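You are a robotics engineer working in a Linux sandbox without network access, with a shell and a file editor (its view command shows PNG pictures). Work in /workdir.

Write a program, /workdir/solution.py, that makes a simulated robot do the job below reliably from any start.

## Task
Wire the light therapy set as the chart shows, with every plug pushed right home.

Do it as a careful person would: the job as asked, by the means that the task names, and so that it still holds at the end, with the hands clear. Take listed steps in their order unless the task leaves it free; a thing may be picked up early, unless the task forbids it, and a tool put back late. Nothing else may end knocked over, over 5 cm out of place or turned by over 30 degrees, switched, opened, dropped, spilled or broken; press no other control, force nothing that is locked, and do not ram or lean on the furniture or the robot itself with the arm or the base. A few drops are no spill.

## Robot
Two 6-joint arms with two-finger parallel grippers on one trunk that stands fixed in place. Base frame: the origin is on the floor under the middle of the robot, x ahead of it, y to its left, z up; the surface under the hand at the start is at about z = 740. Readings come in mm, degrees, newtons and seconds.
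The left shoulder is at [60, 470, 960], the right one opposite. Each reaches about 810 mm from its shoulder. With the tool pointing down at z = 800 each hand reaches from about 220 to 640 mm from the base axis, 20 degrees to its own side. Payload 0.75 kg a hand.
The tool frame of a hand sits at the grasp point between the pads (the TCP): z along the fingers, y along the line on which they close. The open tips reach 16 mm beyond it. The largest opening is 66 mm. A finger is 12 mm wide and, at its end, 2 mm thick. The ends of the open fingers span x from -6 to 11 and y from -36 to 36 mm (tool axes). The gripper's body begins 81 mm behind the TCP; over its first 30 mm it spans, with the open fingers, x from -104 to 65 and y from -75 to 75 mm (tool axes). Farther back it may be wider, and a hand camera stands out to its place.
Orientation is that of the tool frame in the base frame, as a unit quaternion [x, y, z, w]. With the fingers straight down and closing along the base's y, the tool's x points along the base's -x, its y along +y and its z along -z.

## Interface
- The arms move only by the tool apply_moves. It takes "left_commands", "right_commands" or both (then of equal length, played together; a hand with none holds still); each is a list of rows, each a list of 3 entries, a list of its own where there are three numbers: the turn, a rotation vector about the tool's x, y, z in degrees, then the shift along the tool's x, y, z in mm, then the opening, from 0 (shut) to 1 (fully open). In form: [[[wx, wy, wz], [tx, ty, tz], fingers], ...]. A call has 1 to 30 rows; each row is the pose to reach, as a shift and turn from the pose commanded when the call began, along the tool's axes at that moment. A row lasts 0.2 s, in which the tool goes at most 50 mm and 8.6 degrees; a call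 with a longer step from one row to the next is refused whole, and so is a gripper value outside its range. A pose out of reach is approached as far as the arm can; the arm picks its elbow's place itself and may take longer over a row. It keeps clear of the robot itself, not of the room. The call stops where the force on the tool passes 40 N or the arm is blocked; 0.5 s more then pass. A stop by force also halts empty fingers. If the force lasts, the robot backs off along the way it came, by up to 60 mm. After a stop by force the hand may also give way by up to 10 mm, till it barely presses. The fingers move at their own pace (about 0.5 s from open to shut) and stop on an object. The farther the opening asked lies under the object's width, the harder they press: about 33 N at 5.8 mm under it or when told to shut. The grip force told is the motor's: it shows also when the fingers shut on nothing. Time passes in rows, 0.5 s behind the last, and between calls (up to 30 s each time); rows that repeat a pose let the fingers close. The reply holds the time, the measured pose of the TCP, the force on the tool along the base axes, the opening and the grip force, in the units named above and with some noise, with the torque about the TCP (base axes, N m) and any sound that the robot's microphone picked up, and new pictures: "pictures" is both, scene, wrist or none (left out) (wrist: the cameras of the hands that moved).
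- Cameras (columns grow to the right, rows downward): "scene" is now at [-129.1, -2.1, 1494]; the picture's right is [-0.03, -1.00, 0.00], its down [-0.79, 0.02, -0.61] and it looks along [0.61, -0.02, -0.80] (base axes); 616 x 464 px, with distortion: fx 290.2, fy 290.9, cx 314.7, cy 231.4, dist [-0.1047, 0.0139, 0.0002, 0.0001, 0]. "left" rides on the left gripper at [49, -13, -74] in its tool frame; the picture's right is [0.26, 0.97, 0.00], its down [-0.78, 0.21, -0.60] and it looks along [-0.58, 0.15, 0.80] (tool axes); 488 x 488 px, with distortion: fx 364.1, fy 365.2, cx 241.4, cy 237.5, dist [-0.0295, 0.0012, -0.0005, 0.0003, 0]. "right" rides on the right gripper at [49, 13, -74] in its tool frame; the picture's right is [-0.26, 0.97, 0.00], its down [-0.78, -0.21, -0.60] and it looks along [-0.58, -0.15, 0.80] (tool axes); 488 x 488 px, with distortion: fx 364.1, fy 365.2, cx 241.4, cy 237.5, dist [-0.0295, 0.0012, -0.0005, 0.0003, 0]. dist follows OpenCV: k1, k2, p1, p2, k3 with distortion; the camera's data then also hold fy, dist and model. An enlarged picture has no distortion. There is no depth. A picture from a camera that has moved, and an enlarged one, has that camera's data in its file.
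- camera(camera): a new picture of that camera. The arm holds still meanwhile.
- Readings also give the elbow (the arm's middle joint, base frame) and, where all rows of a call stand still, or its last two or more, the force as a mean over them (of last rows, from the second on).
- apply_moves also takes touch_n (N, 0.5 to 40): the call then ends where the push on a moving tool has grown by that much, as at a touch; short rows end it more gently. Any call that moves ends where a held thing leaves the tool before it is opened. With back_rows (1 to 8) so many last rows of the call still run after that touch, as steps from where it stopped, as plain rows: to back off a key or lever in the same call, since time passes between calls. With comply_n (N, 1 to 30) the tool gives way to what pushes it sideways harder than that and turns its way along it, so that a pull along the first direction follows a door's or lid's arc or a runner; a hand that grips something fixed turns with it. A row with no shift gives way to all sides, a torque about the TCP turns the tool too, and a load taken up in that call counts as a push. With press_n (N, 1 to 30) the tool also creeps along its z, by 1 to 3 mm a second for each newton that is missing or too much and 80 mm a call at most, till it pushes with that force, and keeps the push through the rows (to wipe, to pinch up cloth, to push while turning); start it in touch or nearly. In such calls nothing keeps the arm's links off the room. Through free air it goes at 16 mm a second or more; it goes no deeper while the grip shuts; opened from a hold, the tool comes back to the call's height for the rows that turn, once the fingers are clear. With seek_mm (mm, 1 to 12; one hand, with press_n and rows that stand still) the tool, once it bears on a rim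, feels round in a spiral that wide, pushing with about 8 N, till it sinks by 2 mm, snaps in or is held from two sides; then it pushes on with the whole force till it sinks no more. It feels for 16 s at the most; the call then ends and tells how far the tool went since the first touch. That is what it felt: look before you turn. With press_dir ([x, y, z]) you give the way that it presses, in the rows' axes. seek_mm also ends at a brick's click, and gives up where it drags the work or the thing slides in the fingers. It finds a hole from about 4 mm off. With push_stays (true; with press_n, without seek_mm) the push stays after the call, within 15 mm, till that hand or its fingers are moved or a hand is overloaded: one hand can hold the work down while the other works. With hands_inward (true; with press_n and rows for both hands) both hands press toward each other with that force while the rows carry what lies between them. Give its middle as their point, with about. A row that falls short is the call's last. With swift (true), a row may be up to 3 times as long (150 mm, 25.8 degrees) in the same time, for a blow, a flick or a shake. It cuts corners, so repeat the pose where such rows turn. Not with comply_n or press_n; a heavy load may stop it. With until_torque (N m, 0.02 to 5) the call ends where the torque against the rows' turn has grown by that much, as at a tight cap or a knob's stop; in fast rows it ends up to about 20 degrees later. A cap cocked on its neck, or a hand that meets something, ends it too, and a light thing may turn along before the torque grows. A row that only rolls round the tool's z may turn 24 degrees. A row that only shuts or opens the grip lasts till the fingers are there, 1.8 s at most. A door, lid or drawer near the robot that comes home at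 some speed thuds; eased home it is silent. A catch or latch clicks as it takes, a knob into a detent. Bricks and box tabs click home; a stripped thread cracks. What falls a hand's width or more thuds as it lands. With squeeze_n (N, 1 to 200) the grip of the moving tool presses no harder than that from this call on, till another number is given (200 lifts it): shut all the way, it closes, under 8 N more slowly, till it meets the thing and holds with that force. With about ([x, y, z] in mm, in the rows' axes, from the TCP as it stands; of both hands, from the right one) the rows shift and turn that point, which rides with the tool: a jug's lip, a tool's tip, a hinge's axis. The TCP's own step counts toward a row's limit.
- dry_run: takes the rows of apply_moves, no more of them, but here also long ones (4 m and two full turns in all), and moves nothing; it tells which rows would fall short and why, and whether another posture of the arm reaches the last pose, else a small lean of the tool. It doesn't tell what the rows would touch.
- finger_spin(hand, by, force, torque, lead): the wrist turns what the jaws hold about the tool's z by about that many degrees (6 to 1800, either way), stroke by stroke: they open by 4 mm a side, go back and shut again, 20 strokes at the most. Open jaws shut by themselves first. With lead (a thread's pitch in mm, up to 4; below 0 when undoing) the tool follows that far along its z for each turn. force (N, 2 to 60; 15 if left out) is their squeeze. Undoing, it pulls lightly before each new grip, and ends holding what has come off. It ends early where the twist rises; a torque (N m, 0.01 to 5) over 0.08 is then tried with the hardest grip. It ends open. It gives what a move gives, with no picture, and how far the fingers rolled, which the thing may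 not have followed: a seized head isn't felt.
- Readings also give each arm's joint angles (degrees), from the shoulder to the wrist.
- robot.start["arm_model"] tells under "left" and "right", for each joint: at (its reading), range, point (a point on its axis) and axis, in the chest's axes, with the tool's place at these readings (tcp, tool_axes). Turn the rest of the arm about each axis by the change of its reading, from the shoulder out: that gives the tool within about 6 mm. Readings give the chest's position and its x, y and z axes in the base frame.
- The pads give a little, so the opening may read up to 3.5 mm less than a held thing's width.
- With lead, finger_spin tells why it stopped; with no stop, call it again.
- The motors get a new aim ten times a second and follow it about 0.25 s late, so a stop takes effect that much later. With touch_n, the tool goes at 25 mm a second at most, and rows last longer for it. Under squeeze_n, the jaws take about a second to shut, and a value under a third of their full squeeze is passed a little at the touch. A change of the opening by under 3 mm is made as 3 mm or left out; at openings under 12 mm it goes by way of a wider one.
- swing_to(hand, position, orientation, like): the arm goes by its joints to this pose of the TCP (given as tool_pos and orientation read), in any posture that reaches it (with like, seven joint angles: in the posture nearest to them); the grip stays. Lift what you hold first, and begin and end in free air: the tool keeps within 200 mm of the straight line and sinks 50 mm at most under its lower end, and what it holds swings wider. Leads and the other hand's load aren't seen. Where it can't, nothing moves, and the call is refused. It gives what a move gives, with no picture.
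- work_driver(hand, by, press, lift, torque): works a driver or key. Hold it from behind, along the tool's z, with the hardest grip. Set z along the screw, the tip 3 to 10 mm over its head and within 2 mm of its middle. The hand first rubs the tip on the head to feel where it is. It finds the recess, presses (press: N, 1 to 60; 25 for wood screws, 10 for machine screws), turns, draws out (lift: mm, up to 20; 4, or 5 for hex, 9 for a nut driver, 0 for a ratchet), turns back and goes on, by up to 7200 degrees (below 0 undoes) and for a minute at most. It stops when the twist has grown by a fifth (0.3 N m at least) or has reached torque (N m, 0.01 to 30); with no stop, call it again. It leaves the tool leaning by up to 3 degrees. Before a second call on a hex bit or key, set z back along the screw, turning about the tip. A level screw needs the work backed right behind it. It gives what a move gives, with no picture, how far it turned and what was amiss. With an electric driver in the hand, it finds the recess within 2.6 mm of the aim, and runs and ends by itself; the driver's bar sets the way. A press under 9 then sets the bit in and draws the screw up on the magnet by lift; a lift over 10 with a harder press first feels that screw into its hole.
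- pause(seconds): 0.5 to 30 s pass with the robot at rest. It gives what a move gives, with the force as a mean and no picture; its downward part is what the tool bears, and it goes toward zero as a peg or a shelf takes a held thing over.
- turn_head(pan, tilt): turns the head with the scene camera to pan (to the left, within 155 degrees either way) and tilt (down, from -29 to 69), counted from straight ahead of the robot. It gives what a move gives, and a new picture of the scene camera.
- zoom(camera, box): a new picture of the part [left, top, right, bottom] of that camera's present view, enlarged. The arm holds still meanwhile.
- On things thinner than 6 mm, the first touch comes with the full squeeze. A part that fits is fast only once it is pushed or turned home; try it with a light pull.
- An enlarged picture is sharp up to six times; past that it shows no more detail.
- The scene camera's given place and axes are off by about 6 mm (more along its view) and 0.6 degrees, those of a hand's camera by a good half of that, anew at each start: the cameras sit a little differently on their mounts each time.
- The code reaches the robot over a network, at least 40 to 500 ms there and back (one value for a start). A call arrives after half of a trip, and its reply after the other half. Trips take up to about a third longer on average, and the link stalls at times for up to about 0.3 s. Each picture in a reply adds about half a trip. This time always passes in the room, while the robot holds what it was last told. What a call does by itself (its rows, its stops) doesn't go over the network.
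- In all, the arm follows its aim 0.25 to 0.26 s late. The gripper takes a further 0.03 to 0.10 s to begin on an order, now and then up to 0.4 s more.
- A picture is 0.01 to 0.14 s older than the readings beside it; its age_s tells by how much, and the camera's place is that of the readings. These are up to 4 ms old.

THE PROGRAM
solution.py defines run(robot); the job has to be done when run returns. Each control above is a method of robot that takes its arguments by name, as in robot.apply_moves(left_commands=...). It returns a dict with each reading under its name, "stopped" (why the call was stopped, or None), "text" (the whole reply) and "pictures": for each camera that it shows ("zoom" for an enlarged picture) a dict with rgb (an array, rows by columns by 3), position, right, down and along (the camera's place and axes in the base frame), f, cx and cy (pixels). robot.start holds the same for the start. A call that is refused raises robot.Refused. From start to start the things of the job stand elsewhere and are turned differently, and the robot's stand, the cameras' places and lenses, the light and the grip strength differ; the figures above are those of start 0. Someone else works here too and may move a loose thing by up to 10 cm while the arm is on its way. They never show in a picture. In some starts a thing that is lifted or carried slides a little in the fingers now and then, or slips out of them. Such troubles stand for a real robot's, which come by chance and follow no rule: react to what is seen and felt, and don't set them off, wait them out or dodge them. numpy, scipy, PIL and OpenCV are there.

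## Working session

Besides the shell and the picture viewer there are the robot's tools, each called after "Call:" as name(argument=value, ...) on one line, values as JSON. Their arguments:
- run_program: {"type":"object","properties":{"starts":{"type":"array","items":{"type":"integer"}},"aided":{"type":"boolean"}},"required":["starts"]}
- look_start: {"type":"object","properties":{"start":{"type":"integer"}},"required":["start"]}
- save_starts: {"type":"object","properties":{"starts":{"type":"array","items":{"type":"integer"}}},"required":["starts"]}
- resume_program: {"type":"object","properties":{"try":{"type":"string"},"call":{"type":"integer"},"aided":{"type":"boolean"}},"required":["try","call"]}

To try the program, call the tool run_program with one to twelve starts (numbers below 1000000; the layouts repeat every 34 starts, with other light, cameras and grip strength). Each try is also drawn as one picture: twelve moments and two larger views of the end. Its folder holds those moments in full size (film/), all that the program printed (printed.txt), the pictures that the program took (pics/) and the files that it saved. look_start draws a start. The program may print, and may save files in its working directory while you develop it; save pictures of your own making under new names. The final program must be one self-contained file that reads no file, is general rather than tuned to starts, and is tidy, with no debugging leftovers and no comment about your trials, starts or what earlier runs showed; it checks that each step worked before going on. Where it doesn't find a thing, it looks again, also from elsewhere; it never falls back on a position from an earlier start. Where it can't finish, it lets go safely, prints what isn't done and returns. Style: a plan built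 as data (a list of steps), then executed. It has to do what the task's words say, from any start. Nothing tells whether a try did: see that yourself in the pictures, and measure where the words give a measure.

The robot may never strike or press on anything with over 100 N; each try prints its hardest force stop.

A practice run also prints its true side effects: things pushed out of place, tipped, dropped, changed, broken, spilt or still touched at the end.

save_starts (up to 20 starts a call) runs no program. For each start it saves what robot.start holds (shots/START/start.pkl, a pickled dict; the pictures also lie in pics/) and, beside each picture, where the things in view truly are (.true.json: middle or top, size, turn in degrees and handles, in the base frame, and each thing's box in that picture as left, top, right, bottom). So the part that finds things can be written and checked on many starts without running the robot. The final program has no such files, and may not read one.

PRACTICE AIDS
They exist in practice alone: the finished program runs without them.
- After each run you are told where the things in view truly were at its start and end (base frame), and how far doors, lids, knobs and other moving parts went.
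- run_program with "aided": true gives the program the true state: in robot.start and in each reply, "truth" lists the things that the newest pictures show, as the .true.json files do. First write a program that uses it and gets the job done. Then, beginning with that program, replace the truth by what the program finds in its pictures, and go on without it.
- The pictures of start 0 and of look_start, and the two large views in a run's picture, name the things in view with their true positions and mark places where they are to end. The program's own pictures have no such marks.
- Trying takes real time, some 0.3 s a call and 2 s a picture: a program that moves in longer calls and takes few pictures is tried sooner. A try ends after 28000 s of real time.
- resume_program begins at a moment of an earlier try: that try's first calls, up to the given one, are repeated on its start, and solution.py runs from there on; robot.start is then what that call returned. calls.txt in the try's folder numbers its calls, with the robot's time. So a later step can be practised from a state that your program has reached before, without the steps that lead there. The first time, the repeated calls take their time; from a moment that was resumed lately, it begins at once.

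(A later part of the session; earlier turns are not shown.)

```bash
cd /workdir && cat src/a_geom.py src/b_arm.py src/c_view.py
```

```text
import contextlib
import itertools
import math
from collections import Counter, namedtuple

import cv2
import numpy as np
from scipy.ndimage import binary_fill_holes
from scipy.optimize import least_squares
from scipy.spatial.transform import Rotation

# ---------------------------------------------------------------- geometry

UP = np.array([0.0, 0.0, 1.0])


def unit(v):
    v = np.asarray(v, float)
    return v / (np.linalg.norm(v, axis=-1, keepdims=True) + 1e-12)


def norm(v):
    return float(np.linalg.norm(v))


def turn(degrees):
    """Rotation matrix of a rotation vector."""
    return cv2.Rodrigues(np.radians(np.asarray(degrees, float)))[0]


def turn_of(matrix):
    return np.degrees(Rotation.from_matrix(matrix).as_rotvec())


def wrap(degrees):
    return (degrees + 180.0) % 360.0 - 180.0


def heading(v):
    return math.degrees(math.atan2(v[1], v[0]))


class Pose:
    """A rigid frame: rotation R and origin p."""

    def __init__(self, R=None, p=(0, 0, 0)):
        self.R = np.eye(3) if R is None else np.asarray(R, float)
        self.p = np.asarray(p, float)

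    @staticmethod
    def level(p, yaw):
        return Pose(turn([0, 0, yaw]), p)

    @staticmethod
    def small(x):
        """The frame with shift x[:3] and rotation vector x[3:]."""
        return Pose(turn(x[3:]), x[:3])

    def __mul__(self, other):
        return Pose(self.R @ other.R, self.R @ other.p + self.p)

    def __call__(self, points):
        return np.asarray(points, float) @ self.R.T + self.p

    def inverse(self):
        return Pose(self.R.T, -self.R.T @ self.p)

    def vector(self):
        return np.r_[self.p, turn_of(self.R)]

    def moved(self, shift):
        """Shifted along the base axes."""
        return Pose(self.R, self.p + shift)

    def ahead(self, x, y=0.0, z=0.0):
        """Shifted along its own axes."""
        return Pose(self.R, self([x, y, z]))

    def turned(self, degrees):
        """Turned about its own z."""
        return Pose(self.R @ turn([0, 0, degrees]), self.p)

    def toward(self, other, part):
        return Pose(self.R @ turn(turn_of(self.R.T @ other.R) * part), self.p + (other.p - self.p) * part)

    @property
    def yaw(self):
        return heading(self.R[:, 0])


def steps_between(start, goal, shift, degrees):
    return max(1, math.ceil(norm(goal.p - start.p) / shift), math.ceil(norm(turn_of(start.R.T @ goal.R)) / degrees))


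def rolled(pose, degrees):
    return pose * Pose(turn([degrees, 0, 0]))


def upright(pose, up=UP):
    """The same pose, rolled about its x so that its z is as near `up` as can be."""
    y = unit(np.cross(up, pose.R[:, 0]))
    return Pose(np.c_[pose.R[:, 0], y, np.cross(pose.R[:, 0], y)], pose.p)


def hand_frame(pitch, roll=0.0):
    """Tool axes in a frame whose x is the way a plug points: fingers down, swung forward by
    pitch and rolled about the plug, with the camera behind."""
    return Pose(turn([roll, 0, 0]) @ turn([0, -pitch, 0]) @ np.diag([-1.0, 1.0, -1.0]))


# ---------------------------------------------------------------- arms

SIDE = {"left": 1, "right": -1}
UPPER_ARM, FOREARM, HAND = np.array([60.0, 0.0, 300.0]), 300.0, 200.0
FULL_OPENING, FULL_SQUEEZE = 66.0, 200
JOINT_STIFFNESS = np.array([1.3, 4.6, 4.0, 0.7, 0.9, 0.4])  # N m a degree
JOINT_SAG = np.array([0, 2.9, 1.8, 6.0, 2.0, 0])  # degrees for each metre of the hand's lever
JOINT_FRICTION = np.array([0.3, 0, 0.45, 0.17, 0.17, 0.3])  # degrees by which a moving joint trails its aim
LOAD_FRICTION = np.array([0, 1.5, 0, 0, 0, 0])  # the same, for each metre of the hand's lever
FINGER = np.array([(-6, 0, 16), (6, 0, 16), (-6, 2, 16), (6, 2, 16),
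                   (-23, 6, -55), (23, 6, -55), (-6, 20, -55), (22, 30, -55)], float)
PALM = np.array([(x, y, z) for x in np.linspace(-104, 65, 8) for y in np.linspace(-75, 75, 7) for z in (-81, -111)]
                + [(68, y, -62) for y in (-35, 35)])
DECK_EDGE = np.array([157.0, 0.0, 823.0])  # the robot keeps these balls (middle, radius) round its hand off its own deck
HAND_BALLS = np.array([(0, 35, -78, 63), (0, -35, -78, 63), (68, 0, -78, 19), (-26, 0, -30, 81), (-16, 0, -183, 78)], float)


def fingers(opening):
    """The corners of the finger on the tool's +y side, and of the other."""
    return [(FINGER + [0, opening / 2, 0]) * [1, side, 1] for side in (1, -1)]


def shoulder(side):
    return np.array([60.0, 470.0 * side, 960.0])


def forward(side, q):
    R = turn([0, 0, -side * q[0]]) @ turn([0, q[1], 0])
    p = shoulder(side) + R @ UPPER_ARM
    R = R @ turn([0, q[2], 0])
    p = p + R[:, 2] * FOREARM
    R = R @ turn([0, 0, -side * q[3]]) @ turn([0, q[4], 0])
    return Pose(R @ turn([0, 0, -side * q[5]]), p + R[:, 2] * HAND)


def inverse(side, pose):
    """Joint angles for a tool pose, with the elbow up and the wrist bent down."""
    w = pose.p - pose.R[:, 2] * HAND - shoulder(side)
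    upper, crank = norm(UPPER_ARM), math.atan2(UPPER_ARM[0], UPPER_ARM[2])
    bend = math.acos(np.clip((w @ w - upper ** 2 - FOREARM ** 2) / (2 * upper * FOREARM), -1, 1))
    lean = math.atan2(math.hypot(w[0], w[1]), w[2])
    lean -= math.atan2(FOREARM * math.sin(bend), upper + FOREARM * math.cos(bend))
    arm = np.array([-side * heading(w), math.degrees(lean - crank), math.degrees(bend + crank)])
    M = (turn([0, 0, heading(w)]) @ turn([0, arm[1] + arm[2], 0])).T @ pose.R
    wrist = np.array([-side * heading(M[:, 2]), math.degrees(math.acos(np.clip(M[2, 2], -1, 1))),
                      -side * heading([-M[2, 0], M[2, 1]])])
    return np.r_[arm, wrist]


class Setback(Exception):
    """A step went wrong; it may be tried again."""


class Link:
    """The robot, with its latest readings and what it has heard."""

    def __init__(self, robot):
        self.robot, self.last, self.snaps = robot, robot.start, 0

    def call(self, name, **arguments):
        try:
            reply = getattr(self.robot, name)(**arguments)
        except self.robot.Refused as refusal:
            raise Setback(f"{name} was refused: {refusal}") from refusal
        record(name, arguments, reply)
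        if "left_tool_pos" in reply:
            self.last = reply
        self.snaps += sum("snap" in line for line in reply["text"].splitlines() if line.startswith("heard"))
        return reply


class Arm:
    """One arm: its calibrated kinematics, and moves that allow for its soft joints and their friction."""

    def __init__(self, link, name):
        self.link, self.name, self.side = link, name, SIDE[name]
        self.offsets, self.mount = np.zeros(6), np.zeros(6)
        self.bias, self.friction = np.zeros(6), JOINT_FRICTION.copy()
        self.aim, self.aim_known, self.opening = self.joints(), False, FULL_OPENING
        self.wide = View(link.last["pictures"][name])
        self.lens = self.reading().inverse() * self.wide.camera

    def value(self, key):
        return self.link.last[f"{self.name}_{key}"]

    def reading(self):
        return Pose(Rotation.from_quat(self.value("orientation")).as_matrix(), self.value("tool_pos"))

    def joints(self):
        return inverse(self.side, self.reading())

    def pose(self):
        """Where the tool truly is."""
        return forward(self.side, self.joints() + self.offsets)

    def solve(self, pose):
        """The joint readings at which the tool truly has this pose."""
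        return inverse(self.side, pose) - self.offsets

    def strain(self, pose):
        """How awkward a pose is: 0 for an easy one, infinite where the arm can't work in it."""
        q = self.solve(pose)
        x, _, z = np.maximum(forward(self.side, q)(HAND_BALLS[:, :3]) - DECK_EDGE, 0).T
        deck = (np.hypot(x, z) - HAND_BALLS[:, 3]).min()
        room = np.array([67 - q[1], q[2] - 22, 150 - abs(q[3]), q[4] - 11, 122 - q[4], 170 - abs(q[5]), deck - 12])
        return math.inf if room.min() < 0 else float(np.sum((np.maximum(18 - room, 0) / 9) ** 2))

    def look(self, points=None, least=150):
        """A picture from the hand's camera, enlarged round some points if they are given."""
        if points is None:
            picture = self.link.call("camera", camera=self.name)["pictures"][self.name]
        else:
            self.wide.camera = self.pose() * Pose.small(self.mount) * self.lens
            picture = self.link.call("zoom", camera=self.name, box=self.wide.box_round(points, least))["pictures"]["zoom"]
        return self.view(picture)

    def view(self, picture):
        view = View(picture)
        view.joints = inverse(self.side, view.camera * self.lens.inverse())
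        view.tool = forward(self.side, view.joints + self.offsets)
        view.camera = view.tool * Pose.small(self.mount) * self.lens
        return view

    def hide_fingers(self, view, both=True):
        """Mark what the fingers cover; the one on the camera's side always counts."""
        near, far = fingers(self.value("width") + (1.5 if self.opening == 0 else 0))[::-self.side]
        for finger in (near, far) if both else (near,):
            view.hide(view.tool(finger))
        return view

    def send(self, aims, **options):
        """Play joint aims as rows, with rows put in between where a step is too long."""
        poses, rows = [forward(self.side, self.aim)], []
        for q in aims:
            start, goal = poses[-1], forward(self.side, q)
            count = steps_between(start, goal, 45, 8)
            poses += [start.toward(goal, k / count) for k in range(1, count + 1)]
        for first in range(0, len(poses) - 1, 30):
            steps = [(poses[first].inverse() * pose).vector() for pose in poses[first + 1:first + 31]]
            rows = [[step[3:].tolist(), step[:3].tolist(), self.opening / FULL_OPENING] for step in steps]
            self.check(self.link.call("apply_moves", **{f"{self.name}_commands": rows}, **options))
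        self.aim = aims[-1]

    def check(self, reply):
        """A move that was stopped or fell short leaves the arm's aim about where the arm is."""
        if reply["stopped"] or "out of reach" in reply["text"]:
            self.aim, self.aim_known = self.joints(), False
            raise Setback(f"the {self.name} arm did not get where it was sent")

    def levers(self, q, point):
        """How far (m) a point that rides with the tool moves for a radian of each joint."""
        local = forward(self.side, q + self.offsets).inverse()(point)
        shifts = [forward(self.side, q + self.offsets + d)(local) - point for d in np.eye(6) * 0.01]
        return np.array(shifts) / 1000 / math.radians(0.01)

    def follow(self, poses, push=None, learn=True):
        """Go through the poses, each joint's aim leading it by its sag and friction. Push is a force
        and the point at which it is to act. In free air, what is left of the miss corrects the leads."""
        q, aims, way = self.joints(), [], np.zeros(6)
        for pose in poses:
            goal, lever = self.solve(pose), self.levers(self.solve(pose), pose([0, 0, -100]))[:, 2]
            way = np.clip(way + (goal - q) / 0.08, -1, 1)
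            aims.append(goal + JOINT_SAG * lever + self.bias + way * (self.friction + LOAD_FRICTION * abs(lever)))
            if push is not None:
                aims[-1] += self.levers(goal, push[1]) @ push[0] / JOINT_STIFFNESS
            q = goal
        self.send(aims + aims[-1:])
        trace("      leads", _N[0], self.name, int(learn and push is None), *q, *way, *lever, *(self.aim - self.joints()), *self.bias, *self.friction)
        if learn and push is None:
            miss = np.clip(q - self.joints(), -0.6, 0.6)
            self.bias += 0.25 * miss
            self.friction += 0.15 * miss * way

    def swing(self, pose):
        """Go by the joints to a pose, after which the aim is known exactly."""
        aim = self.solve(pose)
        reading = forward(self.side, aim)
        self.check(self.link.call("swing_to", hand=self.name, position=reading.p.tolist(),
                                  orientation=Rotation.from_matrix(reading.R).as_quat().tolist(),
                                  like=list(self.value("joint angles"))))
        self.aim, self.aim_known = aim, True

    def line(self, goal, step):
        """Poses along the straight line to a goal; the hand turns as evenly moving joints turn it."""
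        start, q, end = self.pose(), self.joints(), self.solve(goal)
        count = max(steps_between(start, goal, step, 6), math.ceil(abs(end - q).max() / 8))
        return [Pose(forward(self.side, q + (end - q) * part + self.offsets).R, start.p + (goal.p - start.p) * part)
                for part in np.arange(1, count + 1) / count]

    def go(self, goal, step=30.0, **options):
        self.follow(self.line(goal, step), **options)

    def grip(self, opening, squeeze=FULL_SQUEEZE):
        self.opening = opening
        self.send([self.aim] * (3 if squeeze == FULL_SQUEEZE else 10), squeeze_n=squeeze)

# ---------------------------------------------------------------- pictures and edge models

class View:
    """A picture with its camera."""

    def __init__(self, picture):
        self.image = picture["rgb"].astype(np.float32)
        u, _, vt = np.linalg.svd(np.array([picture["right"], picture["down"], picture["along"]], float).T)
        self.camera = Pose(u @ vt, picture["position"])
        self.f = np.array([picture["f"], picture.get("fy", picture["f"])])
        self.centre = np.array([picture["cx"], picture["cy"]])
        self.dist = np.array(picture.get("dist", np.zeros(5)), float)
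        self.size = np.array(self.image.shape[1::-1])
        self.hidden = np.zeros(self.image.shape[:2], np.uint8)

    def project(self, points):
        local = (np.asarray(points, float) - self.camera.p) @ self.camera.R
        x = local[..., :2] / np.maximum(local[..., 2:], 1e-3)
        r2 = np.minimum((x * x).sum(-1, keepdims=True), 3.0)
        k1, k2, p1, p2 = self.dist[:4]
        x = x * (1 + k1 * r2 + k2 * r2 * r2 + 2 * (x @ [p2, p1])[..., None]) + r2 * [p2, p1]
        return x * self.f + self.centre

    def ray(self, pixels):
        pixels = np.asarray(pixels, float)
        x = ((pixels - self.centre) / self.f).reshape(-1, 1, 2)
        x = cv2.undistortPoints(x, np.eye(3), self.dist).reshape(-1, 2)
        return unit(np.c_[x, np.ones(len(x))] @ self.camera.R.T).reshape(pixels.shape[:-1] + (3,))

    def on_level(self, pixels, z):
        ray = self.ray(pixels)
        return self.camera.p + ray * ((z - self.camera.p[2]) / np.minimum(ray[..., 2:], -1e-3))

    def scale(self):
        """Pixels to the millimetre on the table, in the middle of the picture."""
        return self.f[0] / norm(self.on_level(self.size / 2, TABLE) - self.camera.p)

    def shows(self, pixels, margin=2):
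        return ((pixels > margin) & (pixels < self.size - 1 - margin)).all(-1)

    def hide(self, points, margin=2):
        """Mark what a convex body covers, so far as its points lie before the camera."""
        points = points[self.camera.inverse()(points)[:, 2] > 12]
        if len(points):
            hull = cv2.convexHull(np.clip(self.project(points), -3e4, 3e4).astype(np.int32))
            cv2.fillConvexPoly(self.hidden, hull, 1)
            cv2.polylines(self.hidden, [hull], True, 1, 2 * margin + 1)

    def open_at(self, pixels):
        u, v = np.moveaxis(np.clip(np.round(pixels), 0, self.size - 1).astype(int), -1, 0)
        return self.shows(pixels) & (self.hidden[v, u] == 0)

    def box_round(self, points, least):
        """A box of the picture's own shape, at least so many pixels wide, that holds these points."""
        pixels = self.project(points)
        low, high = pixels.min(0), pixels.max(0)
        half = self.size / 2 * min(1.0, max(least / self.size[0], *((high - low) / self.size)))
        middle = np.clip((low + high) / 2, half, self.size - half)
        return np.round(np.r_[middle - half, middle + half]).astype(int).tolist()

    def sample(self, pixels, image=None):
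        pixels = pixels.astype(np.float32)
        return cv2.remap(self.image if image is None else image, pixels[..., 0], pixels[..., 1],
                         cv2.INTER_LINEAR, borderMode=cv2.BORDER_REPLICATE)

    def level_grid(self, middle, extent, z, cell):
        """Points of a level, round a middle and so far as the picture covers them, with their pixels."""
        corners = self.on_level(self.size * [(0, 0), (0, 1), (1, 0), (1, 1)], z)[:, :2]
        low = np.maximum(np.subtract(middle[:2], extent), corners.min(0))
        high = np.maximum(np.minimum(np.add(middle[:2], extent), corners.max(0)), low + cell)
        x, y = np.meshgrid(*(np.arange(a, b, cell) for a, b in zip(low, high)), indexing="ij")
        points = np.dstack([x, y, np.full(x.shape, z)])
        return points, self.project(points)
```

```bash
cd /workdir && cat src/e_things.py src/f_bench.py
```

```text
# ---------------------------------------------------------------- the things on the table

TABLE, BOARD_TOP = 740.0, 749.0
SOCKET_HEIGHT, DISC_RADIUS, PLUG_RADIUS, CORD_RADIUS = 30.0, 10.6, 7.5, 2.0
PIN_LENGTH = {"black": 10.0, "blue": 30.0, "yellow": 14.0, "red": 30.0}
HOLE_RADIUS = {"black": 3.15, "blue": 3.6, "yellow": 2.15, "red": 3.6}
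ON_TABLE = (15, 15, 0.01, 0.01, 0.01, 10)  # how far a device may lie from a first guess
LIGHTER, DARKER, EITHER = (1, 1, 1), (-1, -1, -1), (0, 0, 0)
TO_WHITE = {"black": LIGHTER, "blue": (1, 0.6, 0), "yellow": (0, 0, 1), "red": (0, 1, 1), "purple": (1, 1.3, 0.4)}
TO_PLAIN = {"black": LIGHTER, "blue": (1, 0, -1), "yellow": (0, -1, 1), "red": (-1, 1, 0)}


def tint(image, colour):
    """How surely (0 to 1) each pixel has this colour."""
    r, g, b = np.moveaxis(image, -1, 0)
    ramps = {
        "red": lambda: [((r - np.maximum(g, b)) / (r + 20), 0.28, 0.45)],
        "blue": lambda: [((b - r) / (b + 20), 0.2, 0.4)],
        "yellow": lambda: [((np.minimum(r, g) - b) / (r + 20), 0.27, 0.4)],
        "wooden": lambda: [(r / (b + 1), 1.12, 1.18)],
        "dark": lambda: [((r + g + b) / 3 + 3 * np.maximum(g - b - 4, 0), 135, 100)],
        "black": lambda: [(image.max(-1) + 1.5 * abs(r - b), 175, 130), ((2 * g + 50) / (r + b + 50), 1.11, 1.06)],
    }[colour]()
    return np.prod([np.clip((x - no) / (yes - no), 0, 1) for x, no, yes in ramps], axis=0, dtype=np.float32)


def plug_model(colour):
    """Body and sleeve of a plug; its frame is at the body's front, with x along the pin."""
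    return [(lathe([(0, 6.5), (-1, PLUG_RADIUS), (-27, PLUG_RADIUS), (-28, 6.7)], 16), TO_PLAIN[colour]),
            (lathe([(-28, 4.5), (-38, 3.0)], 24), TO_PLAIN[colour])]


def socket_model(colour):
    """The printed disc, the hole, and the bright rim round it."""
    return [(ring(0, DISC_RADIUS), TO_WHITE[colour]), (ring(0, HOLE_RADIUS[colour]), LIGHTER),
            (ring(0, HOLE_RADIUS[colour] + 0.8), np.negative(TO_WHITE[colour]))]


class Device:
    """A box with sockets; its frame is at the foot of its front face's middle, with x into it.
    It is first picked out by its beacons (colour, point) or else by its sockets' discs. It keeps the colours
    of the plugs whose pins have entered it and of those that are home, and how far pushes have slid it."""

    def __init__(self, name, size, sockets, marks, beacons, shade=DARKER, board=None):
        self.name, self.size, self.sockets = name, size, sockets
        self.beacons = beacons or [(colour, self.place(colour)) for colour in sockets if colour != "black"]
        self.blocks = [(0, size[0], 0, size[1] / 2, size[2])] + ([board] if board else [])
        self.shapes = [(casing(*size), shade)] + marks
        self.pose, self.best_fit, self.entered, self.home, self.slid = None, 0.0, set(), set(), 0.0

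    @property
    def model(self):
        """Its shapes, with what shows of its sockets and the bodies of the plugs that are home."""
        parts = {colour: socket_model(colour)[:1 if colour in self.entered else 3] for colour in self.sockets}
        parts.update({colour: plug_model(colour)[:1] for colour in self.home})
        return self.shapes + [(points + self.place(colour), change) for colour in parts for points, change in parts[colour]]

    def place(self, colour):
        return np.array([0, self.sockets[colour], SOCKET_HEIGHT])

    def socket(self, colour):
        return self.pose.ahead(*self.place(colour))

    def solids(self):
        """Blocks (front, back, middle, half width, top) that hold the device and the plugs that are home in it."""
        plugs = [(-38, 0, self.sockets[colour], PLUG_RADIUS, SOCKET_HEIGHT + PLUG_RADIUS) for colour in self.home]
        return self.blocks + plugs

    def clearance(self, points):
        x, y, z = self.pose.inverse()(points).T
        return np.min([np.max([front - x, x - back, abs(y - middle) - half, z - top], axis=0)
                       for front, back, middle, half, top in self.solids()], axis=0)

    def hide_in(self, view):
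        """Mark what the device and its plugs cover."""
        for front, back, _, half, top in self.blocks:
            view.hide(self.pose(np.mgrid[front:back:8j, -half:half:12j, 0:top:8j].reshape(3, -1).T))
        for colour in self.home:
            view.hide(self.socket(colour)(lathe([(0, PLUG_RADIUS + 1), (-28, PLUG_RADIUS + 1), (-38, 4)], 12)))


def light_panel(colour):
    diodes = plate(49.4, (38.2, 64.5), (54.4, 140.5))
    return Device(f"{colour} panel", (85, 110, 60), {colour: 0}, [(diodes, TO_WHITE[colour])],
                  [(colour, diodes.mean(0))], board=(38, 70, 0, 55, 146))


def therapy_set():
    band, display = plate(104.3, (0, 60.2), (0, 79.3)), plate(29.7, (0, 57.8), (0, 77.7))
    devices = [Device("controller", (120, 220, 85), {"black": 78, "blue": 26, "yellow": -26, "red": -78},
                      [(band, TO_WHITE["purple"])], []),
               light_panel("blue"), light_panel("red"),
               Device("timer", (85, 90, 85), {"yellow": 0}, [(display, LIGHTER)], []),
               Device("power pack", (100, 90, 62), {"black": 0}, [], [("dark", [45, 0, 40])], shade=LIGHTER)]
    return {device.name: device for device in devices}


def on_table(points):
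    x, y = points[..., 0], points[..., 1]
    return (x > 225) & (x < 760) & (abs(y) < 640)


def patches(view, colour, least):
    """The middles of the patches of one colour, small holes filled, that are at least so thick (mm), thickest first."""
    def thicker(mask, width):
        size = max(round(view.scale() * width), 2)
        return cv2.morphologyEx(mask, cv2.MORPH_OPEN, np.ones((size, size)))

    mask = cv2.morphologyEx((tint(view.image, colour) > 0.5).astype(np.uint8), cv2.MORPH_CLOSE, np.ones((3, 3)))
    filled = binary_fill_holes(mask).astype(np.uint8)
    mask = thicker(filled - thicker(filled - mask, 12), least)
    (count, labels), depth = cv2.connectedComponents(mask), cv2.distanceTransform(mask, cv2.DIST_L2, 3)
    depths = sorted((depth * (labels == label) for label in range(1, count)), key=np.max, reverse=True)
    return [np.argwhere(depth > 0.7 * depth.max()).mean(0)[::-1] for depth in depths]


def find_device(views, device, others):
    """The best fit of a device round the patches of its beacons' colours, or None."""
    found = []
    for view, (colour, point) in itertools.product(views, device.beacons):
        middles = patches(view, colour, 21 if colour == "dark" else 6.5)
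        places = [view.on_level(middle, TABLE + point[2]) for middle in middles]
        places = [p for p in places if on_table(p) and all(other.clearance([p])[0] > 10 for other in others)]
        for place in places[:12]:
            for yaw in range(-48, 49, 16):
                pose = slide(view, device.model, Pose.level(place, yaw).ahead(*np.negative(point)), 16)
                found.append((Match(view, device.model, settle_on_table(view.camera, pose), ON_TABLE, (8, 5, 3)), view))
    matches = [Match(view, device.model, match.pose, ON_TABLE, (3, 2, 2)) for match, view in
               sorted(found, key=lambda pair: -pair[0].support())[:4]]
    return max(matches, key=Match.support, default=None)


def track_device(views, device):
    """The best fit of a device near where it last stood."""
    guess = Pose.level([*device.pose.p[:2], TABLE], device.pose.yaw)
    starts = [(view, settle_on_table(view.camera, slide(view, device.model, guess, 16))) for view in views]
    return max((Match(view, device.model, start, ON_TABLE, (6, 4, 2, 2)) for view, start in starts), key=Match.support)


def settle_on_table(camera, pose):
    """The level pose on the table that looks the same from this camera."""
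    return Pose.level(camera.p + (pose.p - camera.p) * (TABLE - camera.p[2]) / (pose.p[2] - camera.p[2]), pose.yaw)


# Zones (from x, to x, from |y|, to |y|, weight) in which a lead's colour counts for or against a find.
PLUG_PATTERN = [(-13, 13, 0, 6, 0.75), (-28, -16, 0, 2.2, 0.25), (-13, 13, 10.5, 15, -0.7), (18, 25, 0, 7, -0.3),
                (-28, -20, 6, 11, -0.2)]
CORD_PATTERN = [(-9, 9, 0, 1.6, 1.0), (-9, 9, 4.5, 14, -2.0)]


def spot(view, colour, pattern, middle, extent, z, cell):
    """The level poses at which a pattern fits the patches of one colour, with their scores, best first."""
    points, pixels = view.level_grid(middle, extent, z, cell)
    chart = tint(view.sample(pixels, cv2.GaussianBlur(view.image, (0, 0), 0.7)), colour) * view.open_at(pixels)
    steps = np.arange(-round(30 / cell), round(30 / cell) + 1) * cell
    window, yaws, scores = np.dstack(np.meshgrid(steps, steps, indexing="ij")), np.arange(0, 360, 10), []
    for yaw in yaws:
        x, y = np.moveaxis(window @ turn([0, 0, yaw])[:2, :2], -1, 0)
        zones = [((x > back) & (x < front) & (abs(y) >= near) & (abs(y) < far), weight)
                 for back, front, near, far, weight in pattern]
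        scores.append(cv2.filter2D(chart, -1, sum(zone * weight / zone.sum() for zone, weight in zones).astype(np.float32)))
    best, way, found = np.max(scores, axis=0) * on_table(points), np.argmax(scores, axis=0), []
    while best.max() > 0.5 and len(found) < 40:
        i, j = np.unravel_index(best.argmax(), best.shape)
        found.append((float(best[i, j]), Pose.level(points[i, j], yaws[way[i, j]])))
        cv2.circle(best, (int(j), int(i)), int(14 / cell), 0, -1)
    return found


def share_of(colour, view, points):
    """How much of a patch of points has this colour."""
    return float(tint(view.sample(view.project(points)[None]), colour).mean())


def grounded(view, pose, radius):
    """A round thing seen at this pose, set on the board or on the table, with the doubt as to which it lies on."""
    beside = [(x, side * (radius + y), -radius) for x in (-8, 0, 8) for y in (6, 11) for side in (1, -1)]
    on_board = share_of("wooden", view, pose(beside))
    level = (BOARD_TOP if on_board > 0.5 else TABLE) + radius
    return Pose(pose.R, view.on_level(view.project(pose.p), level)), min(on_board, 1 - on_board)


def spot_plugs(view, colour, middle, extent, cell):
    found = spot(view, colour, PLUG_PATTERN, middle, extent, BOARD_TOP + PLUG_RADIUS, cell)
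    return [(score, grounded(view, pose, PLUG_RADIUS)[0].ahead(14)) for score, pose in found[:6]]


def cord_tint(seen, colour):
    """How surely each pixel shows a cord of this colour, not a sheen on something grey or black."""
    return tint(seen, colour) * (colour == "black" or np.ptp(seen, axis=-1) > 60)


def spot_cords(view, colour, middle, extent, cell):
    """The stretches of a cord that can be taken without another lead's coming
    between the fingers, each with a doubt. Black may be a cord or a shadow."""
    for _, pose in spot(view, colour, CORD_PATTERN, middle, extent, BOARD_TOP, cell):
        cord, doubt = grounded(view, pose, CORD_RADIUS)
        seen = view.sample(view.project(cord([[(x, y, 0) for x in range(-16, 17)] for y in range(-16, 17)])))
        shares = {other: cord_tint(seen, other).mean() for other in PIN_LENGTH if other != colour}
        black = min(shares.pop("black", 0), 0.1)
        if max(shares.values()) < 0.03:
            yield cord, doubt + 10 * max(shares.values()) + 5 * black


# Zones round a plug (from x, to x, from y, to y, z), with the part of each that a cord must cover to count.
ACROSS = (-27, -5, -3, 4, PLUG_RADIUS + 1), 0.12
ALONGSIDE = [((-28, -6, 8, 14, 0), 0.3), ((-28, -6, -13, -7, 0), 0.3)]
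NEARBY = (-60, 15, -24, 25, 0), 0.02


def cord_in_way(view, colour, plug, wary):
    """The colour of another lead's cord that the fingers would take up with a plug, or None. If wary, one that
    lies nearby counts too. A black cord can be told from a shadow only where it lies across the plug."""
    for (back, front, right, left, z), least in [ACROSS] + ALONGSIDE + [NEARBY] * wary:
        seen = view.sample(view.project(plug([[(x, y, z) for x in range(back, front)] for y in range(right, left)])))
        others = [other for other in PIN_LENGTH if other != colour and (other != "black" or z > 0)]
        share, other = max((cord_tint(seen, other).mean(), other) for other in others)
        if share > least:
            return other
    return None


def cord_over_pin(view, colour, plug, heights=(6,)):
    """Whether another lead's coloured cord crosses a plug's pin at one of these heights above it."""
    patches = [[(x, y, z) for x in range(int(PIN_LENGTH[colour]) + 4) for y in range(-8, 9, 2)] for z in heights]
    seen = view.sample(view.project(plug(patches)))
    return any(cord_tint(seen, other).sum(1).max() > 14 for other in PIN_LENGTH if other not in (colour, "black"))


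def match_plug(view, colour, pose, sigma, reach):
    """Fit a plug near a pose, trying its facets in several positions."""
    model = plug_model(colour)
    start = slide(view, model, pose, reach, solid=True)
    rough = Match(view, model, start, sigma, (14, 10, 6, 4), solid=True, prior=pose)
    return max((Match(view, model, rolled(rough.pose, roll), sigma, (4, 3, 2, 2), solid=True, prior=rolled(pose, roll))
                for roll in (-7.5, 0, 7.5)), key=lambda match: match.share(0))


class Bench:
    """The devices on the table, and the latest pictures of it."""

    def __init__(self):
        self.devices, self.views = therapy_set(), []

    def room(self, points):
        """How near these points come to a device or to a plug that is home."""
        return min((device.clearance(points).min() for device in self.devices.values() if device.pose), default=math.inf)

    def masked(self, view):
        for device in self.devices.values():
            device.hide_in(view)
        return view

    def locate(self, views):
        """Bring the devices' places up to date; gives the names of those that aren't seen."""
        placed = []
        for device in self.devices.values():
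            matches = [track_device(views, device)] if device.pose else []
            if not matches or matches[0].share() < 0.8 * device.best_fit:
                matches += filter(None, [find_device(views, device, placed)])
            match = max(matches, key=Match.support, default=None)
            trace("survey", device.name, len(matches), match and (match.pose.p, round(match.pose.yaw, 1), round(match.share(), 2)))
            if match and match.share() > max(0.38, *(0.6 * other.best_fit for other in self.devices.values())):
                device.pose, device.best_fit = match.pose, max(match.share(), 0.9 * device.best_fit)
                placed.append(device)
        return [name for name, device in self.devices.items() if device not in placed]

    def loose_plugs(self, colour):
        """The plugs of one colour that the pictures show lying about, with their scores, surest first."""
        found = []
        for view in self.views:
            for score, pose in spot_plugs(view, colour, (470, 0), (250, 620), 1.5):
                if self.room([pose.ahead(-14, 0, -5).p]) > -5:
                    match = Match(view, plug_model(colour), pose, (3, 3, 0.1, 0.1, 0.1, 8), (3, 2, 2), solid=True)
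                    found.append((score + 0.3 * match.share(0), match.pose))
        plugs = []
        for score, pose in sorted(found, key=lambda pair: -pair[0]):
            if score > 0.75 and all(norm(pose([-14, 0, 0]) - other([-14, 0, 0])) > 13 for _, other in plugs):
                trace("  candidate", colour, score, pose.p, pose.yaw)
                plugs.append((score, pose))
        return [(score, pose) for score, pose in plugs[:2] if score > plugs[0][0] - 0.2]

    def free_spots(self, colour):
        """Places and headings at which a plug can be laid on flat, bare ground, with their clutter."""
        grid = np.dstack([*np.meshgrid(np.arange(230, 560, 2.0), np.arange(-400, 400, 2.0), indexing="ij"),
                          np.full((165, 400), BOARD_TOP)])
        image = np.zeros(grid.shape, np.float32)
        for view in reversed(self.views):
            pixels = view.project(grid)
            image[view.open_at(pixels)] = view.sample(pixels)[view.open_at(pixels)]
        clutter = np.max([tint(image, "dark" if shade == "black" else shade) * (0.5 if shade == colour else 1)
                          for shade in PIN_LENGTH], axis=0)
        wood = tint(image, "wooden")
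        patch = np.array([(x, y, 0) for x in range(-44, int(PIN_LENGTH[colour]) + 8, 2) for y in range(-20, 21, 2)])
        for x, y, yaw in itertools.product(range(300, 500, 15), range(-240, 241, 20), range(-90, 91, 30)):
            points = Pose.level([x, y, BOARD_TOP], yaw)(patch)
            i, j = np.clip(np.round((points[:, :2] - grid[0, 0, :2]) / 2).astype(int), 0, [164, 399]).T
            on_board = wood[i, j].mean()
            cost = 60 * clutter[i, j].mean() + 15 * min(on_board, 1 - on_board)
            if cost < 6 and self.room(points[::7]) > 15:
                yield cost, Pose.level([x, y, (BOARD_TOP if on_board > 0.5 else TABLE) + PLUG_RADIUS], yaw)
```

```bash
cd /workdir && cat src/g_plan.py src/j_run.py dev/resume.py dev/build.sh dev/moved.py dev/t81.py
```

```text
# ---------------------------------------------------------------- choosing grips

GRIP_BACK = 17.0  # from the front of a plug's body to where the fingers hold it
PICK_OPENING, HOVER = 21.0, 65.0
PITCHES, ROLLS = range(5, 41, 5), range(-32, 33, 8)
TWIST = 16.0  # how far a plug is rolled to either side while it is pushed
CORD_REACH = 390.0

Way = namedtuple("Way", "effort arm pitch roll")


def tips_under(pitch, depth):
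    """The tool at a pitch, with the lowest edge of its fingertips so deep under the origin."""
    tilt = math.radians(pitch)
    return hand_frame(pitch).ahead(0, 0, -16 - (6 * abs(math.sin(tilt)) - depth) / math.cos(tilt))


def plug_grip(pitch):
    """The tool in the frame of a lying plug, with the fingertips just clear of what it lies on."""
    return tips_under(pitch, PLUG_RADIUS - 0.7).moved([-GRIP_BACK, 0, 0])


def cord_grip(pitch):
    """The tool in the frame of a lying cord, with the fingertips brushing what it lies on."""
    return tips_under(pitch, CORD_RADIUS + 0.8)


def facing(point, yaw, pitch, roll, distance):
    """The tool pose that has a point in the middle of its camera's picture."""
    return (Pose.level(point, yaw) * hand_frame(pitch, roll)).ahead(*(np.array([0.62, 0, -0.78]) * distance - [49, 0, -74]))


class Planner:
    """Weighs poses of the hands for the arms' reach and for the room round them."""

    def __init__(self, arms, bench):
        self.arms, self.bench = arms, bench

    def clearance(self, tool, opening):
        """The hand's distance from the nearest device, or its body's from the board."""
        points = tool(np.vstack([PALM, *fingers(opening), *[(f[:4] + f[4:]) / 2 for f in fingers(opening)]]))
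        return min(self.bench.room(points), points[:len(PALM), 2].min() - BOARD_TOP)

    def effort(self, arm, tools, opening=PICK_OPENING):
        """How awkward the worst of these poses is; infinite if one of them can't be taken."""
        strain = max(arm.strain(tool) for tool in tools)
        if strain == math.inf:
            return strain
        room = min(self.clearance(tool, opening) for tool in tools)
        return math.inf if room < 3 else strain + (max(10 - room, 0) / 4) ** 2

    def pick_effort(self, arm, tool):
        return self.effort(arm, [tool, tool.ahead(0, 0, -HOVER), tool.moved([0, 0, 50])])

    def insert_effort(self, arm, socket, colour, grip, roll):
        home = rolled(socket, roll)
        tools = [home.ahead(-PIN_LENGTH[colour] - 45) * grip, (home * grip).ahead(0, 0, -45)]
        tools += [rolled(home.ahead(3), twist) * grip for twist in (-0.7 * TWIST, 0.7 * TWIST)]
        return self.effort(arm, tools) + (roll / 25) ** 2

    def vantage(self, arms, point, yaw, pitches, distance):
        """The arm and pose from which a hand's camera most easily faces a point."""
        stances = [(arm, facing(point, yaw - swing * arm.side, pitch, 0, distance))
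                   for pitch in pitches for swing in (0, 15, -15, 30, 45) for arm in arms]
        efforts = [max(self.effort(arm, [tool], FULL_OPENING), 1) for arm, tool in stances]
        if min(efforts) == math.inf:
            raise Setback("no hand's camera can be brought to face the place")
        return stances[int(np.argmin(efforts))]

    def ways_in(self, socket, colour):
        """The ways of holding a plug with which it can be put into a socket, easiest first."""
        ways = []
        for arm, pitch in itertools.product(self.arms, PITCHES):
            effort, roll = min((self.insert_effort(arm, socket, colour, plug_grip(pitch), roll), roll) for roll in ROLLS)
            if effort < math.inf:
                ways.append(Way(effort + ((pitch - 22) / 15) ** 2, arm, pitch, roll))
        return sorted(ways, key=lambda way: way.effort)

    def best_way(self, plug, ways):
        """The easiest of these ways once taking up the plug is counted in."""
        return min((way._replace(effort=way.effort + self.pick_effort(way.arm, plug * plug_grip(way.pitch)))
                    for way in ways), key=lambda way: way.effort)

    def ferry(self, colour, plugs, ways):
        """The arm, plug, pitch and spot for laying a plug where one of the ways can take it, or None."""
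        takes = [(self.pick_effort(arm, plug * plug_grip(pitch)) + ((pitch - 20) / 30) ** 2, arm, plug, pitch)
                 for arm in self.arms for plug in plugs for pitch in range(-30, 51, 10)]
        takes = sorted((take for take in takes if take[0] < math.inf), key=lambda take: take[0])[:8]
        if not takes:
            return None
        anchors = [device.socket(colour).p for device in self.bench.devices.values() if colour in device.entered]
        least, best = math.inf, None
        for cost, place in sorted(self.bench.free_spots(colour), key=lambda pair: pair[0]):
            if cost + ways[0].effort > least or any(norm(place.p - anchor) > CORD_REACH for anchor in anchors):
                continue
            cost += max(self.best_way(place.turned(yaw), ways[:3]).effort for yaw in (-20, 20))
            for effort, arm, plug, pitch in takes:
                total = cost + effort + norm(place.p - plug.p) / 100 + abs(wrap(place.yaw - plug.yaw)) / 60
                if total < least and (total := total + self.pick_effort(arm, place * plug_grip(pitch))) < least:
                    least, best = total, (arm, plug, pitch, place)
        return best

    def spot_under(self, arm, colour, held):
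        """The free spot close under a held plug at which it is most easily laid down, or None."""
        plug = arm.pose() * held
        near = [(cost + norm((place.p - plug.p)[:2]) / 15 + abs(wrap(place.yaw - plug.yaw)) / 30, place)
                for cost, place in self.bench.free_spots(colour) if norm((place.p - plug.p)[:2]) < 70]
        costs = [(cost + self.pick_effort(arm, place * held.inverse()) / 2, place) for cost, place in near]
        cost, place = min(costs, key=lambda pair: pair[0], default=(math.inf, None))
        return place if cost < math.inf else None

    def holds_to_draw(self, colour, plug, socket):
        """Holds (cost, cord pose, shift) for drawing a lead into the open: by the cord behind a
        plug that can't be taken or, failing that, by the cord nearest to the table's edge."""
        for view in self.bench.views:
            for cord, doubt in spot_cords(view, colour, (400, 0), (155, 500), 1.5):
                yield 10 * doubt + 12 + abs(cord.p[0] - 265) / 10, cord, np.array([max(490 - cord.p[0], 60), 0, 0])
                if plug:
                    x, y, _ = plug.inverse()(cord.p)
                    askew = abs(math.sin(math.radians(cord.yaw - plug.yaw)))
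                    end = plug([-60, 0, 0]) + [0, np.clip(socket.p[1] - plug.p[1], -40, 40), 0]
                    shift = np.array([np.clip(end[0], 310, 420), end[1], plug.p[2]]) - plug.p
                    yield 10 * doubt + abs(x + 70) / 25 + abs(y) / 10 + 3 * askew, cord, shift

    def holds_to_uncover(self, colour, plug, close_view):
        """Holds for lifting a cord off another lead's plug: beside the plug, to be laid
        down sideways and toward the cord's own sockets, so that it slackens."""
        ends = [device.socket(colour)([-40, 0, 0]) for device in self.bench.devices.values() if colour in device.sockets]
        for view in [close_view] + self.bench.views:
            for cord, doubt in spot_cords(view, colour, plug.p, (90, 90), 1.0):
                x, y, _ = plug.inverse()(cord.p)
                inward, across = unit((np.mean(ends, axis=0) - cord.p) * [1, 1, 0]), cord.R[:, 1]
                shift = math.copysign(65, across @ inward) * across + 25 * inward
                if abs(y) > 16 and all(norm(cord.p + shift - end) < norm(cord.p - end) + 15 for end in ends):
                    yield 10 * doubt + math.hypot(x + 15, y) / 12, cord, shift

    def best_hold(self, holds):
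        """The arm, cord pose, pitch and shift for the easiest of these holds, or None."""
        options = []
        for cost, cord, shift in sorted(holds, key=lambda hold: hold[0])[:16]:
            for arm, yaw, pitch, part in itertools.product(self.arms, (0, 180), (0, 20, -20), (1, 0.75, 0.5)):
                tool = cord.turned(yaw) * cord_grip(pitch)
                effort = self.pick_effort(arm, tool) + self.effort(arm, [tool.moved(shift * part + 30 * UP)])
                total = cost + effort + abs(pitch) / 20 + 8 * (1 - part)
                options.append((total, arm, cord.turned(yaw), pitch, shift * part))
        cost, *best = min(options, key=lambda option: option[0], default=(math.inf,))
        return best if cost < math.inf else None


# ---------------------------------------------------------------- the plan

# The chart joins each socket of the controller to the device that takes the lead of its colour. The ends
# are listed in the order of work, with the plug of the coiled lead (near or far) that is taken for the first.
WIRING = [("black", "power pack", "controller", "far"), ("blue", "blue panel", "controller", "near"),
          ("yellow", "controller", "timer", "near"), ("red", "red panel", "controller", "near")]

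# A step's action gives whether it is done; it is called till it is, so many rounds at the most.
Step = namedtuple("Step", "aim action arguments rounds vital")


def make_plan():
    sockets = [(name, colour, first) for colour, *names, first in WIRING for name in names]
    return ([Step("find the devices", Job.survey, (), 3, True), Step("calibrate the arms", Job.calibrate, (), 4, True)]
            + [Step(f"{colour} plug home in the {name}", Job.connect, (name, colour, first), 16, False)
               for name, colour, first in sockets]
            + [Step(f"{colour} plug home in the {name}", Job.confirm, (name, colour), 8, False)
               for name, colour, _ in sorted(sockets, key=lambda socket: socket[0])]
            + [Step("hands clear", Job.withdraw, (), 3, False)])


def carry_out(job, step):
    """Work at a step; gives None once it is done, else what last went wrong."""
    job.tries.clear()
    trouble = "it did not come right"
    for _ in range(step.rounds):
        trace("STEP", step.action.__name__, step.arguments, _N[0], job.link.last.get("clock"))
        dump(job, step)  # dev
        try:
            if step.action(job, *step.arguments):
                return None
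        except (Setback, np.linalg.LinAlgError, cv2.error) as setback:
            trace("SETBACK", setback)
            trouble = str(setback)
            job.let_go()
    return trouble


def run(robot):
    job, plan = Job(robot), make_plan()
    troubles = {step.aim: "not begun" for step in plan}
    plan = resume(job, plan)  # dev
    for step in plan:
        troubles[step.aim] = carry_out(job, step)
        if step.vital and troubles[step.aim]:
            troubles[plan[-1].aim] = carry_out(job, plan[-1])
            break
    undone = [f"{aim} ({trouble})" for aim, trouble in troubles.items() if trouble]
    print("Not done: " + "; ".join(undone) if undone else "All eight plugs are home.")
"""python3 dev/resume.py run call 'python expr for plan' [extra.py]: builds solution.py to go on from a dumped state."""
import sys,pickle,subprocess,numpy as np
run,N,expr=sys.argv[1],int(sys.argv[2]),sys.argv[3]
with open(f'/workdir/runs/{run}/states.pkl','rb') as f:
    while True:
        n,st=pickle.load(f)
        if n==N: break
def plain(x):
    if isinstance(x,np.ndarray): return x.tolist()
    if isinstance(x,dict): return {k:plain(v) for k,v in x.items()}
    if isinstance(x,(list,tuple)): return [plain(v) for v in x]
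    if isinstance(x,np.generic): return x.item()
    return x
open('/workdir/dev/_state.py','w').write(f'''
STATE={plain(st)!r}
_run=run
def run(robot):
    robot.start["pictures"]={{k:robot.camera(camera=k)["pictures"][k] for k in SIDE}}
    if "left_tool_pos" not in robot.start: robot.start.update({{k:v for k,v in robot.pause(seconds=0.5).items() if k!="pictures"}})
    _run(robot)
def resume(job, plan):
    for arm,st in zip(job.arms,STATE["arms"]):
        for k,v in st.items(): setattr(arm,k,np.array(v) if isinstance(v,list) else v)
    for n,(p,e,h) in STATE["devices"].items():
        d=job.bench.devices[n]; d.pose,d.entered,d.home=Pose(*p),e,h
    job.handled=STATE["handled"]; job.head_mount=Pose(*STATE["head"])
    return {expr}
''')
subprocess.run(['sh','/workdir/dev/build.sh','dev/_state.py',*sys.argv[4:]])
cd /workdir && cat src/*.py dev/trace.py "$@" > solution.py && python3 -m pyflakes solution.py 2>/dev/null; python3 -c "import ast;ast.parse(open('/workdir/solution.py').read())"
"""largest change of each device between the first and last survey after calibration (dev runs)"""
import sys,glob,re,numpy as np
for d in sorted(glob.glob(f'/workdir/runs/{sys.argv[1]}*')):
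    t=open(d+'/trace.txt').read(); t=t[t.index('STEP connect'):]; out=[]
    for name in ('controller','blue panel','red panel','timer','power pack'):
        P=[(np.array(a.split(','),float),float(b)) for a,b in re.findall(rf'survey {name} \d \(array\(\[([^\]]*)\]\), (\S+),',t)]
        out.append(f"{name[:5]} {np.linalg.norm(P[-1][0]-P[0][0]):.0f}mm {P[-1][1]-P[0][1]:.0f}d")
    print(d[-3:],' | '.join(out))
import sys,glob; sys.path.insert(0,'/workdir/dev')
from t42 import *
def follow(view, colour, plug):
    pose, onward = plug.ahead(-28, 0, -2).turned(180), [(x, y, 0) for x in range(2, 22) for y in (-1, 0, 1)]
    path=[]
    for k in range(100):
        pose = max((pose.turned(yaw) for yaw in sorted(range(-24, 25, 4), key=abs)), key=lambda p: share_of(colour, view, p(onward))).ahead(2)
        path.append(pose.p)
        seen = view.sample(view.project(pose([[(x, y, 0) for x in (-1,0,1) for y in (-1,0,1)]])))
        s,o=max((cord_tint(seen, other).mean(),other) for other in PIN_LENGTH if other not in (colour,'black'))
        if s>0.4: return o,2*k,path
        if share_of(colour,view,pose(onward))<0.15: break
    return None,2*k,path
ims=[]
for e in pickle.load(open('dev/picks.pkl','rb')):
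    if e['colour'] in('black',): continue
    plug=Pose(e['R'],e['p']); vs=[]
    for p in e['pics']:
        v=View({**p,'rgb':cv2.imread(f"runs/{e['run']}/v{p['n']:04d}_zoom.jpg")[...,::-1].copy()}); v.camera=v.camera*Pose(*e['head']); vs.append(v)
    v=min(vs,key=lambda v:norm(v.project(plug([-70,0,0]))-np.array(v.image.shape[1::-1])/2))
    o,d,path=follow(v,e['colour'],plug)
    if o or 'holds' in e['what']:
        if 'lifted' in e['what'] or "cord can't" in e['what']: continue
        print(len(ims),e['run'][:3],e['run'][9:],e['n'],e['dev'][:4],e['colour'],'F' if e['ferry'] else '-',round(plug.yaw),o,d,round(e['pull']),e['what'][:22])
        pts,px=v.level_grid(plug([-30,0,0]),(110,110),752,1.1); im=np.ascontiguousarray(v.sample(px)[::-1,::-1,::-1].astype(np.uint8)); c=plug([-30,0,0])
        P=lambda p:tuple(np.round(((c+110-p)/1.1)[[1,0]]).astype(int))
        cv2.circle(im,P(path[-1]),7,(255,255,255),1); cv2.circle(im,P(plug.p),2,(0,255,0),-1)
        cv2.putText(im,f"{len(ims)} {e['run'][9:]} {round(e['pull'])}",(2,12),0,.45,(0,0,255) if 'holds' in e['what'] else (0,0,0),2); ims.append(im)
sheet(ims,9,175)
```

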